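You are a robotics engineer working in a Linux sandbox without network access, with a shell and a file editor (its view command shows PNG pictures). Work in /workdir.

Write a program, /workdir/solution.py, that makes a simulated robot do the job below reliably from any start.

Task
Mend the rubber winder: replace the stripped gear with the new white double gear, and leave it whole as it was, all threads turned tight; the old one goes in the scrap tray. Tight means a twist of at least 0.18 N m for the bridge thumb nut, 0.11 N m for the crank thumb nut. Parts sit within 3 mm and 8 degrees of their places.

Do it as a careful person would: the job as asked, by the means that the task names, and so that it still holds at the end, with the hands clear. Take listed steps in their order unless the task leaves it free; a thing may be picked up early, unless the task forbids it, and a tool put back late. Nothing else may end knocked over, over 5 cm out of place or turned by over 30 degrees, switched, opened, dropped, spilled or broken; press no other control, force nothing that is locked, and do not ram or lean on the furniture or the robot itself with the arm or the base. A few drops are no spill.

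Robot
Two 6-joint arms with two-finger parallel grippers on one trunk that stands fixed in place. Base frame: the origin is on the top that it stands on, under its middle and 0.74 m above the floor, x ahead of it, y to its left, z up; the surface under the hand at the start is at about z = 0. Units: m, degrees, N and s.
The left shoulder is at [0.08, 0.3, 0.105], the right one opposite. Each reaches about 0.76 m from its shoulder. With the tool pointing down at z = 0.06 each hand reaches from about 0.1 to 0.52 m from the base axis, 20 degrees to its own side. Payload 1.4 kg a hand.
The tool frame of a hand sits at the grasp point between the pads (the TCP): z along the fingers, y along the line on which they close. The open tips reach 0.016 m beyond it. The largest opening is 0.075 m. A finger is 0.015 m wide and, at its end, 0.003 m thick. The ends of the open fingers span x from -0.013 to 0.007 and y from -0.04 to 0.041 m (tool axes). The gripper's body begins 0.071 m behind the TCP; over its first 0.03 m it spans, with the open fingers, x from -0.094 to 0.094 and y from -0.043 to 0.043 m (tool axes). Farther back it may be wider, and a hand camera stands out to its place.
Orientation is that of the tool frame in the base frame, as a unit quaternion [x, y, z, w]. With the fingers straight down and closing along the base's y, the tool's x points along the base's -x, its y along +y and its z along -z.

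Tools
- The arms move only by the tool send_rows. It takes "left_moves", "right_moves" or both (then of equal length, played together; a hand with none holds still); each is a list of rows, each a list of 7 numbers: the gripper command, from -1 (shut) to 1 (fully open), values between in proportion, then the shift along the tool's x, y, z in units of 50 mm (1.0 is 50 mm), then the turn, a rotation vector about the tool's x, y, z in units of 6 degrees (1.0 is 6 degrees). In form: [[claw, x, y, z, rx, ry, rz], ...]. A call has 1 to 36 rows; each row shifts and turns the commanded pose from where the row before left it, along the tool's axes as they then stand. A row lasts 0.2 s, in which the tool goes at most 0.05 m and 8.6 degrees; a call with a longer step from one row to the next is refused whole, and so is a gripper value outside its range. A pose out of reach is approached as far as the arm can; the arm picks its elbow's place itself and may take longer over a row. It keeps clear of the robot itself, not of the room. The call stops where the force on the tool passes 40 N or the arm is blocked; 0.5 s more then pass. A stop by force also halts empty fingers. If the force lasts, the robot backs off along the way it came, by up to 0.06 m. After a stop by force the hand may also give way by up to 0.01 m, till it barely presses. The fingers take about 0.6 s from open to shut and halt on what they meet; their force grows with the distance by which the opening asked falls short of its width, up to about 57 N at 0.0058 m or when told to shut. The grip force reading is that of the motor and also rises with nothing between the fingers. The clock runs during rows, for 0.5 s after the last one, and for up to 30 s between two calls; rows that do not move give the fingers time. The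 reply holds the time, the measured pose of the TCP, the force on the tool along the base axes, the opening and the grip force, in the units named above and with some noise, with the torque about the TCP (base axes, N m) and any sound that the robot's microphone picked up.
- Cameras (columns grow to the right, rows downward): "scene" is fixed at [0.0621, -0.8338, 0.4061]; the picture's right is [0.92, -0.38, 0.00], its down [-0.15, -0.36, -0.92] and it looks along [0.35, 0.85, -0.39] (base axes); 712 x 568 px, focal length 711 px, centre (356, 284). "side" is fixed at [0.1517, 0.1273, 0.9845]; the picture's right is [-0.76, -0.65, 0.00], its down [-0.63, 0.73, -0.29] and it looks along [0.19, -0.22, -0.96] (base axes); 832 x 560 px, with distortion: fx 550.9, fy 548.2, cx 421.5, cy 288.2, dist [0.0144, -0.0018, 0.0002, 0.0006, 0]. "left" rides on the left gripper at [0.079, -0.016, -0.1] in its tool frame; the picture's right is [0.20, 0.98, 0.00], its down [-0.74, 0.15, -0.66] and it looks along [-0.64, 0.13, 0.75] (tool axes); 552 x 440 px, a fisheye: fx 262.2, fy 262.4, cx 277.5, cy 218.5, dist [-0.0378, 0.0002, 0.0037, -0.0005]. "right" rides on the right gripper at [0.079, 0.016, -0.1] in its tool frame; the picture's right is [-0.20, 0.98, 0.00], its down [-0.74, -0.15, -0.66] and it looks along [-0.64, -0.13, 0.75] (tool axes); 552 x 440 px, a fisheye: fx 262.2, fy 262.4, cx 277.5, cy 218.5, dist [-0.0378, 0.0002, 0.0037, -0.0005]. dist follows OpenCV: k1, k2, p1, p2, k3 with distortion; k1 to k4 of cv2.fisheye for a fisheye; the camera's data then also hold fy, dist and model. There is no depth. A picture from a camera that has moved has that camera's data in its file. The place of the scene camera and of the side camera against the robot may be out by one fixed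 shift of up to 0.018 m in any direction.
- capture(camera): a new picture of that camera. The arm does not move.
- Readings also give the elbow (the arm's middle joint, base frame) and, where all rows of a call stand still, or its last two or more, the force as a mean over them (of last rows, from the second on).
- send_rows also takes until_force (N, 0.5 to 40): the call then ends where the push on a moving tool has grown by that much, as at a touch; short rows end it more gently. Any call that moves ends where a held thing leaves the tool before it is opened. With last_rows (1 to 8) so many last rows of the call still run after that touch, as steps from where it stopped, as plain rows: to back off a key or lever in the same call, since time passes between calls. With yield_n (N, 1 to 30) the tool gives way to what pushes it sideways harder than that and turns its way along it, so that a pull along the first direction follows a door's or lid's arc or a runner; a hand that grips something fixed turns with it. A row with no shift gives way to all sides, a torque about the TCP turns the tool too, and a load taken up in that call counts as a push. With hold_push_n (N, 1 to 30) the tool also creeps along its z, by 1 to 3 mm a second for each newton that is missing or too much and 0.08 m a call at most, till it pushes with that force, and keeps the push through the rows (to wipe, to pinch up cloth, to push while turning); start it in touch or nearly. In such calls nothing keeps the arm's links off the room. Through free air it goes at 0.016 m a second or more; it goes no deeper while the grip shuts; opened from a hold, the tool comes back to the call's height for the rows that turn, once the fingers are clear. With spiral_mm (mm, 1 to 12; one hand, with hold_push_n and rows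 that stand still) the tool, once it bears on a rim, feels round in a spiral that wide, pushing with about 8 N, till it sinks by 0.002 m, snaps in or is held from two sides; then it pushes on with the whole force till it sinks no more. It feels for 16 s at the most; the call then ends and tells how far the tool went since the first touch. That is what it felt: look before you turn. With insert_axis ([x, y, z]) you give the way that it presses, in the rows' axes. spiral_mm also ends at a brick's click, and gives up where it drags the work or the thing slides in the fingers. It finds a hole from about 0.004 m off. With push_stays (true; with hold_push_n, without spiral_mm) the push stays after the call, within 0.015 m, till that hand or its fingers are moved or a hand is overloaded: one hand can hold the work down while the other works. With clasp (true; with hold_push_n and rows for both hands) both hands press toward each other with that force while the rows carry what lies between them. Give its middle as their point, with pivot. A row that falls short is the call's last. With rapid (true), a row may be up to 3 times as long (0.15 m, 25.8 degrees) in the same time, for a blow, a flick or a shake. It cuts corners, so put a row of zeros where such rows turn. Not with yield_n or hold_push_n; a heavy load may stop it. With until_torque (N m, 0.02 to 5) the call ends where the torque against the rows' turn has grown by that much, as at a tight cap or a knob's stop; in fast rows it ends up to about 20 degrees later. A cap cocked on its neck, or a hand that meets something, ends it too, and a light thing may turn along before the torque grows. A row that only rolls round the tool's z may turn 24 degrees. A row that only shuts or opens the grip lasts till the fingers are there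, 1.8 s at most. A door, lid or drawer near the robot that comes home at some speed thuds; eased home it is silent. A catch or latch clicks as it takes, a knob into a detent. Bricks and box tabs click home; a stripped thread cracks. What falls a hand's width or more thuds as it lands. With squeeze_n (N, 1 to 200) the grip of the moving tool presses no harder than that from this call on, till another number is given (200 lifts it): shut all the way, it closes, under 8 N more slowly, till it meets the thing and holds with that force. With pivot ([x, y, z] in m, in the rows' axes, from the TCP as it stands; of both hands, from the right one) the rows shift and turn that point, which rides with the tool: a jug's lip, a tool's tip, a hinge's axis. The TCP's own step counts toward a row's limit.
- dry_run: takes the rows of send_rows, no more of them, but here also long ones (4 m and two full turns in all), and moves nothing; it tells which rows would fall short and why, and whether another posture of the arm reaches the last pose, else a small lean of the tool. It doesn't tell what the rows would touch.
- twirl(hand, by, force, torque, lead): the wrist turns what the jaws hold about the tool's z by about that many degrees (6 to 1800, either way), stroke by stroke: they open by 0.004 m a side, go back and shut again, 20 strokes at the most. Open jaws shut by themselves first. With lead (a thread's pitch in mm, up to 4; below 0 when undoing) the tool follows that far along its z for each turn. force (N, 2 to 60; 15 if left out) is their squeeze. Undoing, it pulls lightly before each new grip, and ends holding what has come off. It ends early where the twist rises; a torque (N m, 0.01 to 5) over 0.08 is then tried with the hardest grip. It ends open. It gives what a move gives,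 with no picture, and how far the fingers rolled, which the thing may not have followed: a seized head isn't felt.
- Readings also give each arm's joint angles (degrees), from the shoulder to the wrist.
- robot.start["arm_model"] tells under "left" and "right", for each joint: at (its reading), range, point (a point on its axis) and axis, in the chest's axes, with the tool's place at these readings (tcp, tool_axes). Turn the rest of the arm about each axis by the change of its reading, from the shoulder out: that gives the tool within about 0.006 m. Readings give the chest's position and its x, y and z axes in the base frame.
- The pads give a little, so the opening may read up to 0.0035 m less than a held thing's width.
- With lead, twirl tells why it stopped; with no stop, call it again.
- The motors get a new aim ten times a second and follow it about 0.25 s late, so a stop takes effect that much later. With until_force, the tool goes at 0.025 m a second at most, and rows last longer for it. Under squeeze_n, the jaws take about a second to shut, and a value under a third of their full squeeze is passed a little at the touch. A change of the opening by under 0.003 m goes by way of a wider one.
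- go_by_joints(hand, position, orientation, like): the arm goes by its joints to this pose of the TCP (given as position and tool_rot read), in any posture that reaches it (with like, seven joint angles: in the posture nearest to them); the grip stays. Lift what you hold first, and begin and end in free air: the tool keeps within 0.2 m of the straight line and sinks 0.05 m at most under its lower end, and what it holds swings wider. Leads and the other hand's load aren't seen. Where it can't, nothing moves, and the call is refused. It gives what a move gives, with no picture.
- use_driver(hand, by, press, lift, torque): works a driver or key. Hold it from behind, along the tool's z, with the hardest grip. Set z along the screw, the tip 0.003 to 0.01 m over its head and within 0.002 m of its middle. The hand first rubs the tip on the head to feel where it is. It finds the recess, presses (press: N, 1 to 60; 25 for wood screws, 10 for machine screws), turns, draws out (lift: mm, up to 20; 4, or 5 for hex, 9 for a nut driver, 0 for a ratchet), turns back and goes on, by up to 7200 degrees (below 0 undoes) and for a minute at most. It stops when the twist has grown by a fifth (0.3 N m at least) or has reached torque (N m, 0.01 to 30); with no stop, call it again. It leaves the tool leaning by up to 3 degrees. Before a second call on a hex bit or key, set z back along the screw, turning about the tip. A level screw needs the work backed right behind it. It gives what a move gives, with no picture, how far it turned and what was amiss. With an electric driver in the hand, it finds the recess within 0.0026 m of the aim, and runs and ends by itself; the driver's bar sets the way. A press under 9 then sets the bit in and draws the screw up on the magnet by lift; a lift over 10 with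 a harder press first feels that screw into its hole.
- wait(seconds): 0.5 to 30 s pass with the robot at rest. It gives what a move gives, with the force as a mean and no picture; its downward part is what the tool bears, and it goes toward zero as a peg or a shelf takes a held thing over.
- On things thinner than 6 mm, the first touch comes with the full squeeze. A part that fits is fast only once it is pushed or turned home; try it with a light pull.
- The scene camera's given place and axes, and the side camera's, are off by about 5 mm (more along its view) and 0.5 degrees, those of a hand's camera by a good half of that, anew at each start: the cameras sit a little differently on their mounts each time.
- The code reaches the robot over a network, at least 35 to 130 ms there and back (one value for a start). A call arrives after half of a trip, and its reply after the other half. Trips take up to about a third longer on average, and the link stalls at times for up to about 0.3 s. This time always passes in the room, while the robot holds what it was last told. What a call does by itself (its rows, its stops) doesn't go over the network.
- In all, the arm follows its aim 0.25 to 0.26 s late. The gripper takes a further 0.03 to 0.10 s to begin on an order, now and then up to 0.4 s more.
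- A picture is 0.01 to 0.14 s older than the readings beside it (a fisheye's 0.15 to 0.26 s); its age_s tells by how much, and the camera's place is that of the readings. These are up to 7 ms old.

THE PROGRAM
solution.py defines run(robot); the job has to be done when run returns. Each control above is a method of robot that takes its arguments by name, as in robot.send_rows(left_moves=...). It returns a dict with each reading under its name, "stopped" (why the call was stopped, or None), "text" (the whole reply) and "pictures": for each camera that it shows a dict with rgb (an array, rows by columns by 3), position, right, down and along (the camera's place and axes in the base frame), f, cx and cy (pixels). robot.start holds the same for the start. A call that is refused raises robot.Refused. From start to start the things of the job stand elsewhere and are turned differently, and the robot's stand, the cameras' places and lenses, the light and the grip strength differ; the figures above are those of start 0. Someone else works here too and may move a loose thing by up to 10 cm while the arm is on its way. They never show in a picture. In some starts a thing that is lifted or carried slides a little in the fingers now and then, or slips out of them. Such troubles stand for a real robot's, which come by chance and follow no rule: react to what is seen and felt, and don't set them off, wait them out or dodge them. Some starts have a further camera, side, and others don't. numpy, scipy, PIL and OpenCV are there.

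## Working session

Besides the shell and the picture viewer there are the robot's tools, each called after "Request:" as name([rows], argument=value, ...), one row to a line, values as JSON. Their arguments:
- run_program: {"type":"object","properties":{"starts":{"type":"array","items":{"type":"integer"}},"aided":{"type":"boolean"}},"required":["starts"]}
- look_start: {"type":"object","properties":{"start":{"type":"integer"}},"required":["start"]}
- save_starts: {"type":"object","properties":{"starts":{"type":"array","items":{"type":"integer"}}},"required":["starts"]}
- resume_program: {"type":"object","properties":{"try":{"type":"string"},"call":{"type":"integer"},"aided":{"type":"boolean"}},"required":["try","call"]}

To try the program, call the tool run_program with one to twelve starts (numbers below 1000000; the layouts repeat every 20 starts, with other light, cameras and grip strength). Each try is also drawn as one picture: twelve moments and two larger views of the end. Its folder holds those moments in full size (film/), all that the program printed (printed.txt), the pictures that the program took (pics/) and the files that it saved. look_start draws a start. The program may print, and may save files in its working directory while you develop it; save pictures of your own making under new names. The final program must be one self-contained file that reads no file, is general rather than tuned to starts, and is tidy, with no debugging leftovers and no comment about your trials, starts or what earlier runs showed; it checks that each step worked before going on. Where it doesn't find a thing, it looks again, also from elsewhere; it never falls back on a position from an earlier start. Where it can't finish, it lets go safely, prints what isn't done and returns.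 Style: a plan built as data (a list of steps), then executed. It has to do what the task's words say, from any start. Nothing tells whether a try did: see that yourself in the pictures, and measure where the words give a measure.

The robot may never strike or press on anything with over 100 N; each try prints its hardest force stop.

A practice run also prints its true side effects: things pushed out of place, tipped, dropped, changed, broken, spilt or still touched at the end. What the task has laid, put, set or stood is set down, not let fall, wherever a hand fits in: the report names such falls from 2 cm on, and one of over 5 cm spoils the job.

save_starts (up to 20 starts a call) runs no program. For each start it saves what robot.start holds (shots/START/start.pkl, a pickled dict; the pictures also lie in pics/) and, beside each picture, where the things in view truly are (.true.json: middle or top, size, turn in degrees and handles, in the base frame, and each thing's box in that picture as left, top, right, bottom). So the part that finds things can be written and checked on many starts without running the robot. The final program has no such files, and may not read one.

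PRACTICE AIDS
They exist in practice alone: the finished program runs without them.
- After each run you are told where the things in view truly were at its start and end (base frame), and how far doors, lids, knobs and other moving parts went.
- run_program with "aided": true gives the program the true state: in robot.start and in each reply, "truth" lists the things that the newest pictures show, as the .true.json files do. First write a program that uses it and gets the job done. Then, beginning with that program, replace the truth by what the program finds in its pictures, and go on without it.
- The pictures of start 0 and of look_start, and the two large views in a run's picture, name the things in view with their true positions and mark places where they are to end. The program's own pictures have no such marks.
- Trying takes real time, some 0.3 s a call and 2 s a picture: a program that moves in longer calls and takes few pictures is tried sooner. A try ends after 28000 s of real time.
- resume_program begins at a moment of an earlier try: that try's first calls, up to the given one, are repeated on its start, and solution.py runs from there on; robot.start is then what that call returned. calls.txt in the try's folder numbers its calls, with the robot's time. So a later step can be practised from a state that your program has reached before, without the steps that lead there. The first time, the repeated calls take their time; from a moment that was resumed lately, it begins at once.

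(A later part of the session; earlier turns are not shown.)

View /workdir/pics/m1.png

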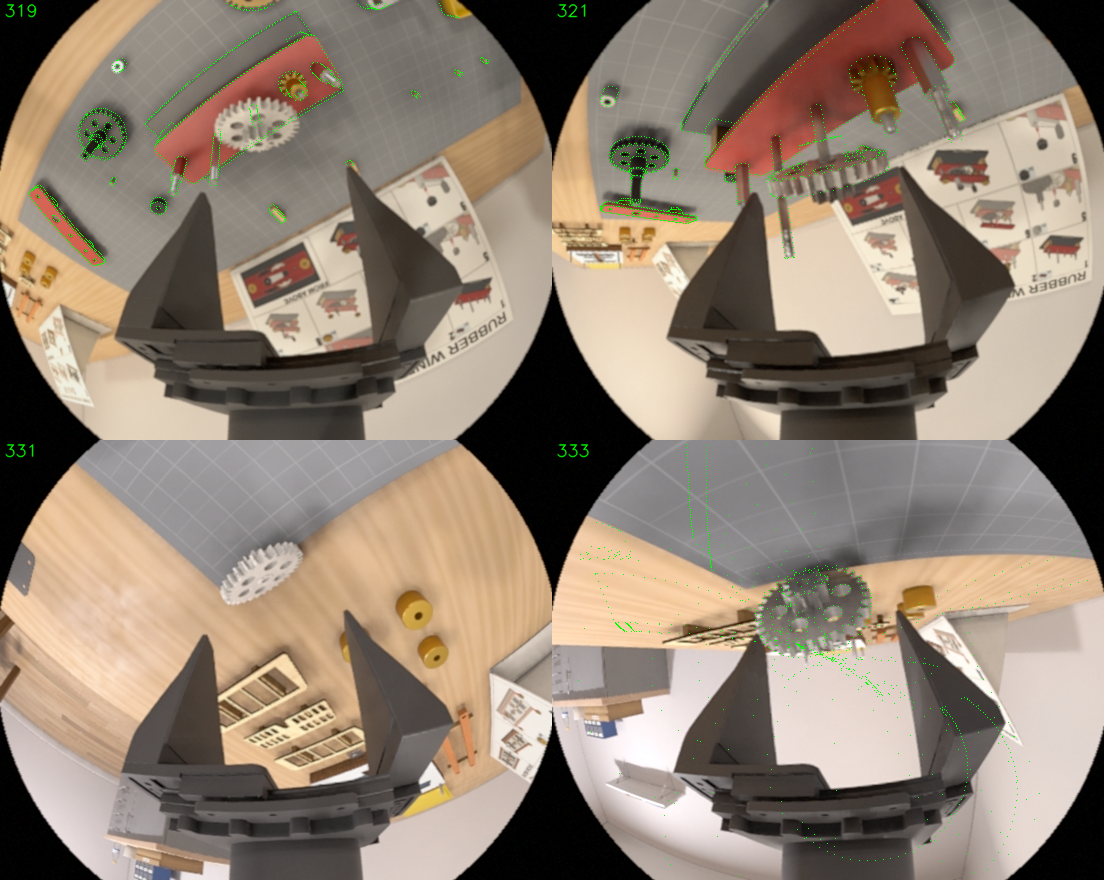

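```bash
cd /workdir; wc -l src/*.py; cat src/a_base.py src/b_view.py
```

```text
  147 src/a_base.py
  208 src/b_view.py
  266 src/c_shape.py
  306 src/d_hand.py
   81 src/e_part.py
  228 src/f_bench.py
  206 src/g_handling.py
  318 src/h_job.py
 1760 total
from contextlib import suppress
from functools import cached_property
from itertools import product

import cv2
import numpy as np
from scipy import ndimage
from scipy.spatial import ConvexHull
from scipy.spatial.transform import Rotation

# Lengths are in millimetres. Places are given in the winder's frame: its origin lies on the table
# under the middle of the winder, z points up and y runs along the winder toward the scrap tray.
MAT_Z = 9.0
GRID_STEP = 20.0
GRID_ORIGIN = np.array([9.8, -0.3])
MAT_POINTS = np.array([[x, y, MAT_Z] for x in range(-130, 211, 10) for y in range(-420, 421, 10)])
UP = np.array([0.0, 0.0, 1.0])
SWING, SHOULDER, ELBOW, PITCH, YAW, ROLL = range(6)


class Trouble(Exception):
    """A step did not work, and trying again did not help."""


# ---------------------------------------------------------------- poses

def turn(vector):
    return Rotation.from_rotvec(vector).as_matrix()


def turn_vector(matrix):
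    return Rotation.from_matrix(matrix).as_rotvec()


def frame(rotation, place):
    pose = np.eye(4)
    pose[:3, :3], pose[:3, 3] = rotation, place
    return pose


def inverse(pose):
    return frame(pose[:3, :3].T, -pose[:3, :3].T @ pose[:3, 3])


def apply(pose, points):
    return np.asarray(points, float) @ pose[:3, :3].T + pose[:3, 3]


def at(x, y, z, yaw=0.0):
    """An upright pose."""
    return frame(turn(UP * np.radians(yaw)), [x, y, z])


def raised(pose, height):
    return at(0, 0, height) @ pose


def shifted(pose, about, amounts):
    """The pose after three shifts along and three turns (degrees) about the axes of `about`."""
    amounts = np.asarray(amounts, float)
    steps = np.zeros(amounts.shape[:-1] + (4, 4)) + np.eye(4)
    steps[..., :3, :3], steps[..., :3, 3] = turn(np.radians(amounts[..., 3:])), amounts[..., :3]
    return about @ steps @ inverse(about) @ pose


def tool_at(x, y, z, yaw=0.0, lean=0.0):
    """A tool pose: the fingers point down and lean away from the camera by `lean`."""
    return at(x, y, z, yaw) @ frame(turn([0, np.radians(180 - lean), 0]), [0, 0, 0])


def yaw_of(pose):
    return np.degrees(np.arctan2(-pose[0, 1], pose[1, 1]))


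def tilt_of(pose):
    """The angle between a pose's z and straight up."""
    return np.degrees(np.arccos(np.clip(pose[2, 2], -1, 1)))


def wrap(angle, period=360.0):
    return (angle + period / 2) % period - period / 2


def gap(a, b):
    """The shift and the rotation vector that lead from pose a to pose b."""
    return np.r_[b[:3, 3] - a[:3, 3], turn_vector(b[:3, :3] @ a[:3, :3].T)]


def moved(pose, step):
    return frame(turn(step[3:]) @ pose[:3, :3], pose[:3, 3] + step[:3])


def between(a, b, share):
    """A pose on the way from a to b that never turns through a yaw of 180 degrees."""
    yaws = yaw_of(a), yaw_of(b)
    first, last = (at(0, 0, 0, -yaw)[:3, :3] @ pose[:3, :3] for yaw, pose in zip(yaws, (a, b)))
    tilt = frame(turn(share * turn_vector(last @ first.T)) @ first, [0, 0, 0])
    return at(*a[:3, 3] + share * (b - a)[:3, 3], yaws[0] + share * (yaws[1] - yaws[0])) @ tilt


class Chain:
    """The kinematics of one arm, in the robot's base frame."""
    JOINTS = [0, 1, 3, 4, 5, 6]

    def __init__(self, start, side):
        model = start["arm_model"][side]
        chest = np.array(start["chest position"]) * 1e3
        self.home = np.radians(model["at"])[self.JOINTS]
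        self.low, self.high = np.radians(model["range"])[self.JOINTS].T
        self.points = np.array(model["point"])[self.JOINTS] * 1e3 + chest
        axes = np.array(model["axis"])[self.JOINTS]
        self.axes = axes / np.linalg.norm(axes, axis=1, keepdims=True)
        self.cross = np.array([np.cross(np.eye(3), axis) for axis in self.axes])
        self.tool = frame(Rotation.from_matrix(np.array(model["tool_axes"]).T).as_matrix(),
                          np.array(model["tcp"]) * 1e3 + chest)

    def forward(self, joints):
        """The tool's pose, and how it changes with each joint."""
        rotation, place, axes, points = np.eye(3), np.zeros(3), [], []
        for axis, cross, point, angle in zip(self.axes, self.cross, self.points, joints - self.home):
            axes.append(rotation @ axis)
            points.append(rotation @ point + place)
            rotation = rotation @ (np.eye(3) + np.sin(angle) * cross + (1 - np.cos(angle)) * cross @ cross)
            place = points[-1] - rotation @ point
        pose = frame(rotation, place) @ self.tool
        return pose, np.vstack([np.cross(axes, pose[:3, 3] - points).T, np.transpose(axes)])

    def solve(self, goal, joints, pitch_limit=np.inf):
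        """The joint angles for a tool pose, nearest to the given ones. Where the wrist would bend
        beyond `pitch_limit`, the tool leans instead; other limits are not heeded."""
        scale = np.array([1, 1, 1, 200, 200, 200.0])
        for _ in range(80):
            pose, slope = self.forward(joints)
            miss, slope = gap(pose, goal) * scale, slope * scale[:, None]
            step = np.linalg.solve(slope.T @ slope + np.eye(6), slope.T @ miss)
            room = pitch_limit - joints[PITCH]
            if step[PITCH] > room:
                miss = miss - slope[:, PITCH] * room
                slope[:3, PITCH] = 0
                step = np.linalg.solve(slope.T @ slope + np.eye(6), slope.T @ miss)
                step[PITCH] = room
            if np.abs(step).max() < 2e-5:
                return joints
            joints = joints + step * min(1.0, 0.3 / np.abs(step).max())
        raise Trouble("a place is out of reach")


# ---------------------------------------------------------------- pictures

class View:
    """One picture of a hand camera. `pose` is the camera's pose in the winder's frame."""

    def __init__(self, picture):
        self.rgb = picture["rgb"].astype(np.float32)
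        self.focal = np.array([picture["f"], picture.get("fy", picture["f"])])
        self.centre = np.array([picture["cx"], picture["cy"]]) - 0.5
        self.bend = np.r_[np.array(picture["dist"])[::-1], 1.0]
        axes = np.array([picture["right"], picture["down"], picture["along"]]).T
        self.reported = frame(Rotation.from_matrix(axes).as_matrix(), np.array(picture["position"]) * 1e3)
        self.pose = self.reported
        tone = np.sqrt(self.rgb / 255 + 0.02)
        self.slopes = [ndimage.gaussian_filter(tone, (0.9, 0.9, 0), order=order) for order in ((0, 1, 0), (1, 0, 0))]

    def project(self, points, pose=None):
        pose = self.pose if pose is None else pose
        local = (np.asarray(points, float) - pose[:3, 3]) @ pose[:3, :3]
        radius = np.hypot(local[..., 0], local[..., 1]) + 1e-9
        angle = np.arctan2(radius, local[..., 2])
        bent = angle * np.polyval(self.bend, angle ** 2)
        return local[..., :2] * (bent / radius)[..., None] * self.focal + self.centre

    def rays(self, pixels):
        """Directions in the camera's axes."""
        plane = (pixels - self.centre) / self.focal
        bent = np.linalg.norm(plane, axis=-1, keepdims=True) + 1e-9
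        angle = bent
        for _ in range(6):
            angle = bent / np.polyval(self.bend, angle ** 2)
        return np.concatenate([plane * np.sin(angle) / bent, np.cos(angle)], -1)

    def inside(self, pixels):
        rows, columns = self.rgb.shape[:2]
        in_frame = (pixels > 3).all(-1) & (pixels < [columns - 4, rows - 4]).all(-1)
        return in_frame & (np.linalg.norm(pixels - self.centre, axis=-1) < 0.49 * columns)

    def shows(self, points, bodies):
        return self.inside(self.project(points)) & in_sight(points, self.pose[:3, 3], bodies, 0.6)

    @staticmethod
    def sample(image, pixels):
        flat = pixels.reshape(-1, pixels.shape[-2], 2).astype(np.float32)
        return cv2.remap(image, flat, None, cv2.INTER_LINEAR).reshape(pixels.shape[:-1] + image.shape[2:])

    def colours(self, pixels):
        return self.sample(self.rgb, pixels)

    @cached_property
    def grey(self):
        """The mat's colour under the camera."""
        pixels = self.project(MAT_POINTS[np.linalg.norm(MAT_POINTS[:, :2] - self.pose[:2, 3], axis=1) < 260])
        colours = self.colours(pixels)[self.inside(pixels)]
        colours = colours[np.ptp(colours, axis=1) < 0.25 * colours.max(1)]
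        if len(colours) < 20:
            raise Trouble("the mat is not to be seen")
        return np.median(colours, axis=0)

    def normals(self, points, tangents, pose=None):
        """The pixels of edge points, and the directions across the edges there."""
        pixels = self.project(points, pose)
        along = self.project(points + 0.1 * tangents, pose) - pixels
        along /= np.linalg.norm(along, axis=-1, keepdims=True) + 1e-12
        return pixels, np.stack([along[..., 1], -along[..., 0]], -1)

    def edge_strength(self, pixels, normals, sign=0):
        """How much the picture changes across the normals; with a sign, only to lighter or to darker."""
        dx, dy = (self.sample(slope, pixels) for slope in self.slopes)
        nx, ny = normals[..., :1].astype(np.float32), normals[..., 1:].astype(np.float32)
        across, along = dx * nx + dy * ny, np.linalg.norm(dx * ny - dy * nx, axis=-1)
        across = sign * across.sum(-1) / np.sqrt(3) if sign else np.linalg.norm(across, axis=-1)
        return np.maximum(across - 0.7 * along, 0)

    def nearest_edges(self, pixels, normals, reach, sign=0):
        """For each pixel, the way along its normal to the likeliest edge, and a weight from 0 to 1."""
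        steps = np.arange(-reach - 0.5, reach + 0.51, 0.5)
        line = self.edge_strength(pixels[:, None] + steps[:, None] * normals[:, None], normals[:, None], sign)
        before, here, after = line[:, :-2], line[:, 1:-1], line[:, 2:]
        ways = steps[1:-1] + 0.25 * (before - after) / np.minimum(before - 2 * here + after, -1e-9)
        weights = np.where((here >= before) & (here > after), here / (here + 0.02), 0)
        pick = np.arange(len(pixels)), (weights * np.exp(-0.5 * (steps[1:-1] / reach) ** 2)).argmax(1)
        return np.where(weights[pick] > 0, ways[pick], 0), weights[pick]

    def windows(self, colour, cell, half):
        """Coarse maps of the edges of eight directions and of a colour, as a window round each cell."""
        dx, dy = self.slopes
        across = np.array([np.linalg.norm(dx * np.cos(angle) + dy * np.sin(angle), axis=-1) for angle in np.arange(8) * np.pi / 8])
        strength = np.maximum(across - 0.7 * np.roll(across, 4, 0), 0)
        maps = np.vstack([ndimage.maximum_filter(strength / (strength + 0.02), (1, 2 * cell - 1, 2 * cell - 1)),
                          colour(self.rgb / self.grey)[None]]).astype(np.float32)
        maps = np.pad(maps[:, ::cell, ::cell], ((0, 0), (half, half + 1), (half, half + 1)))
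        return np.lib.stride_tricks.sliding_window_view(maps, (2 * half + 1,) * 2, (1, 2))

    def mat_lines(self):
        """Pixels on thin light lines over grey ground, with the lines' directions and weights."""
        tone = np.log(self.rgb.mean(2) + 10)
        dx, dy, dxx, dxy, dyy = (ndimage.gaussian_filter(tone, 1.0, order=order)
                                 for order in ((0, 1), (1, 0), (0, 2), (1, 1), (2, 0)))
        spread = np.hypot((dxx - dyy) / 2, dxy)
        across, along = (dxx + dyy) / 2 - spread, (dxx + dyy) / 2 + spread
        angle = 0.5 * np.arctan2(2 * dxy, dxx - dyy) + np.pi / 2
        normal = np.stack([np.cos(angle), np.sin(angle)], -1)
        offset = normal * (-(dx * normal[..., 0] + dy * normal[..., 1]) / np.minimum(across, -1e-6))[..., None]
        soft, soft_tone = cv2.GaussianBlur(self.rgb, (0, 0), 1.5), ndimage.gaussian_filter(tone, 1.5)
        grey = ndimage.maximum_filter(np.ptp(soft, axis=2) / (soft.max(2) + 5), 5) < 0.3
        even = ndimage.maximum_filter(soft_tone, 7) - ndimage.minimum_filter(soft_tone, 7) < 0.22
        line = (np.abs(offset) < 0.55).all(-1) & (across < -0.005) & (np.abs(along) < -0.5 * across)
        found = ndimage.binary_erosion(np.ones_like(line), iterations=3) & line & grey & even & (soft.max(2) > 35)
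        pixels = np.argwhere(found)[:, ::-1] + offset[found]
        return pixels, normal[found][:, ::-1] * [-1, 1], np.minimum(-across[found] / 0.03, 1)

    def fit_to_mat(self, guess, anchor):
        """The camera's pose from the mat's grid, or None. The grid repeats, so the square is chosen
        in which `anchor`, a point in the camera's axes, comes nearest to where `guess` has it."""
        pixels, tangents, weights = self.mat_lines()
        rotation, place = guess[:3, :3], guess[:3, 3].copy()
        rays = self.rays(pixels)
        planes = np.cross(rays, self.rays(pixels + tangents))
        planes /= np.linalg.norm(planes, axis=1, keepdims=True)
        weights = weights * (rays @ rotation[2] < -0.35)
        if np.count_nonzero(weights) < 200:
            return None
        for slack in np.radians([8, 8, 5, 4, 3, 3, 2, 2, 2]):
            turned = planes @ rotation.T
            runs = (np.abs(turned[:, 1]) < np.abs(turned[:, 0])).astype(int)
            miss = turned[np.arange(len(runs)), runs]
            slope = np.cross(turned, np.eye(3)[runs])
            rotation = turn(-solve_weighted(slope, miss, weights / (1 + (miss / slack) ** 2) ** 2)) @ rotation
        keep = (weights > 0) & (np.abs(miss) < np.radians(12)) & (rays @ rotation[2] < -0.35)
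        rays, weights, runs = rays[keep], weights[keep], runs[keep]
        fits = [self.settle_on_grid(rays, weights, runs, start, place) for start in (rotation, guess[:3, :3])]
        pose, share, count = max(fits, key=lambda fit: fit[1])
        if share < 0.55 or count < 40:
            return None
        off = apply(pose, anchor) - apply(guess, anchor)
        pose[:2, 3] -= np.round(off[:2] / GRID_STEP) * GRID_STEP
        return pose

    def settle_on_grid(self, rays, weights, runs, rotation, place):
        """Puts rays onto the grid's lines, which run along the axes `runs`. Gives the camera's pose,
        the share of the rays that fit, and their number in the poorer of the two directions."""
        each, cuts = np.arange(len(rays)), 1 - runs
        sight = rays @ rotation.T
        heights = np.maximum(place[2] - MAT_Z + np.arange(-30, 30.1, 0.5), 40)
        waves = np.exp(2j * np.pi / GRID_STEP * np.outer(heights, sight[each, cuts] / -sight[:, 2]))
        sums = waves @ (np.eye(2)[cuts] * (weights * sight[:, 2] ** 4)[:, None])
        best = np.abs(sums).sum(1).argmax()
        place = np.r_[GRID_ORIGIN - np.angle(sums[best]) / (2 * np.pi) * GRID_STEP, heights[best] + MAT_Z]
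        run_axis, cut_axis = np.eye(3)[runs], np.eye(3)[cuts]
        for slack in (4, 3, 2, 1.5, 1, 0.8, 0.6, 0.5, 0.5, 0.5):
            sight = rays @ rotation.T
            hits = place + sight * ((MAT_Z - place[2]) / sight[:, 2:])
            on_line = hits - cut_axis * wrap(hits[each, cuts] - GRID_ORIGIN[cuts], GRID_STEP)[:, None]
            plane = np.cross(run_axis, on_line - place)
            distance = np.linalg.norm(plane, axis=1) + 1e-6
            scale = self.focal[0] / distance
            miss = (plane * sight).sum(1) * scale
            slope = np.hstack([np.cross(run_axis, sight), np.cross(sight, plane)]) * scale[:, None]
            near = weights * (distance < 320)
            trust = near * np.minimum(1, (200 / distance) ** 2) / (1 + (miss / slack) ** 2) ** 2
            step = -solve_weighted(slope, miss, trust)
            place, rotation = place + step[:3], turn(step[3:]) @ rotation
        fitting = near * (np.abs(miss) < 0.7)
        count = min(np.count_nonzero(fitting[runs == axis]) for axis in (0, 1))
        return frame(rotation, place), fitting.sum() / (near.sum() + 1e-9), count


def solve_weighted(slope, miss, weights):
    weighted = slope.T * weights
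    return np.linalg.solve(weighted @ slope + 1e-6 * np.eye(slope.shape[1]), weighted @ miss)


def trace(corners, step=0.7):
    """Points along a chain of straight lines, as rows of a point and the line's direction."""
    rows = []
    for a, b in zip(corners[:-1], corners[1:]):
        length = np.linalg.norm(b - a)
        count = max(1, round(length / step))
        rows += [np.r_[a + (b - a) * (k + 0.5) / count, (b - a) / length] for k in range(count)]
    return np.array(rows)


# The outline of a finger as its camera sees it, in tool axes, with y counted from the finger's pad.
FINGER_OUTLINE = np.array([[6.0, 14.2, -27.9], [5.9, 7.6, -11.9], [6.0, 2.6, 15.3], [5.7, 0, 15.0],
                           [-5.1, 0, 14.4], [-19.1, 0.2, -0.4], [-31.6, 1.0, -15.5]])
TIP = 15.3


def fit_mount(view, mount, opening):
    """Corrects where the camera sits on the tool, from the open fingers' outlines against the mat."""
    finger = FINGER_OUTLINE + [0, opening / 2, 0]
    points, tangents = np.hsplit(np.vstack([trace(finger), trace(finger[::-1] * [1, -1, 1])]), 2)
    steps = np.arange(-7, 7.1, 0.7)
    shifts = np.stack(np.meshgrid(steps, steps, steps[2:-2:2]), -1).reshape(-1, 3) @ mount[:3, :3].T
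    normals = view.normals(points, tangents, mount)[1]
    strength = view.edge_strength(view.project(points[::2] - shifts[:, None], mount), normals[::2], -1)
    mount = at(*shifts[(strength / (strength + 0.02)).mean(1).argmax()]) @ mount
    for reach in (2.5, 2, 1.5, 1.5, 1.5):
        pixels, normals = view.normals(points, tangents, mount)
        miss, weights = view.nearest_edges(pixels, normals, reach, -1)
        slope = np.stack([((view.project(points - 0.1 * axis, mount) - pixels) * normals).sum(1) / 0.1
                          for axis in np.eye(3)], 1)
        weights = weights / (1 + (miss / (0.4 * reach)) ** 2)
        mount = at(*solve_weighted(slope, miss, weights)) @ mount
    return mount, weights.mean()
```

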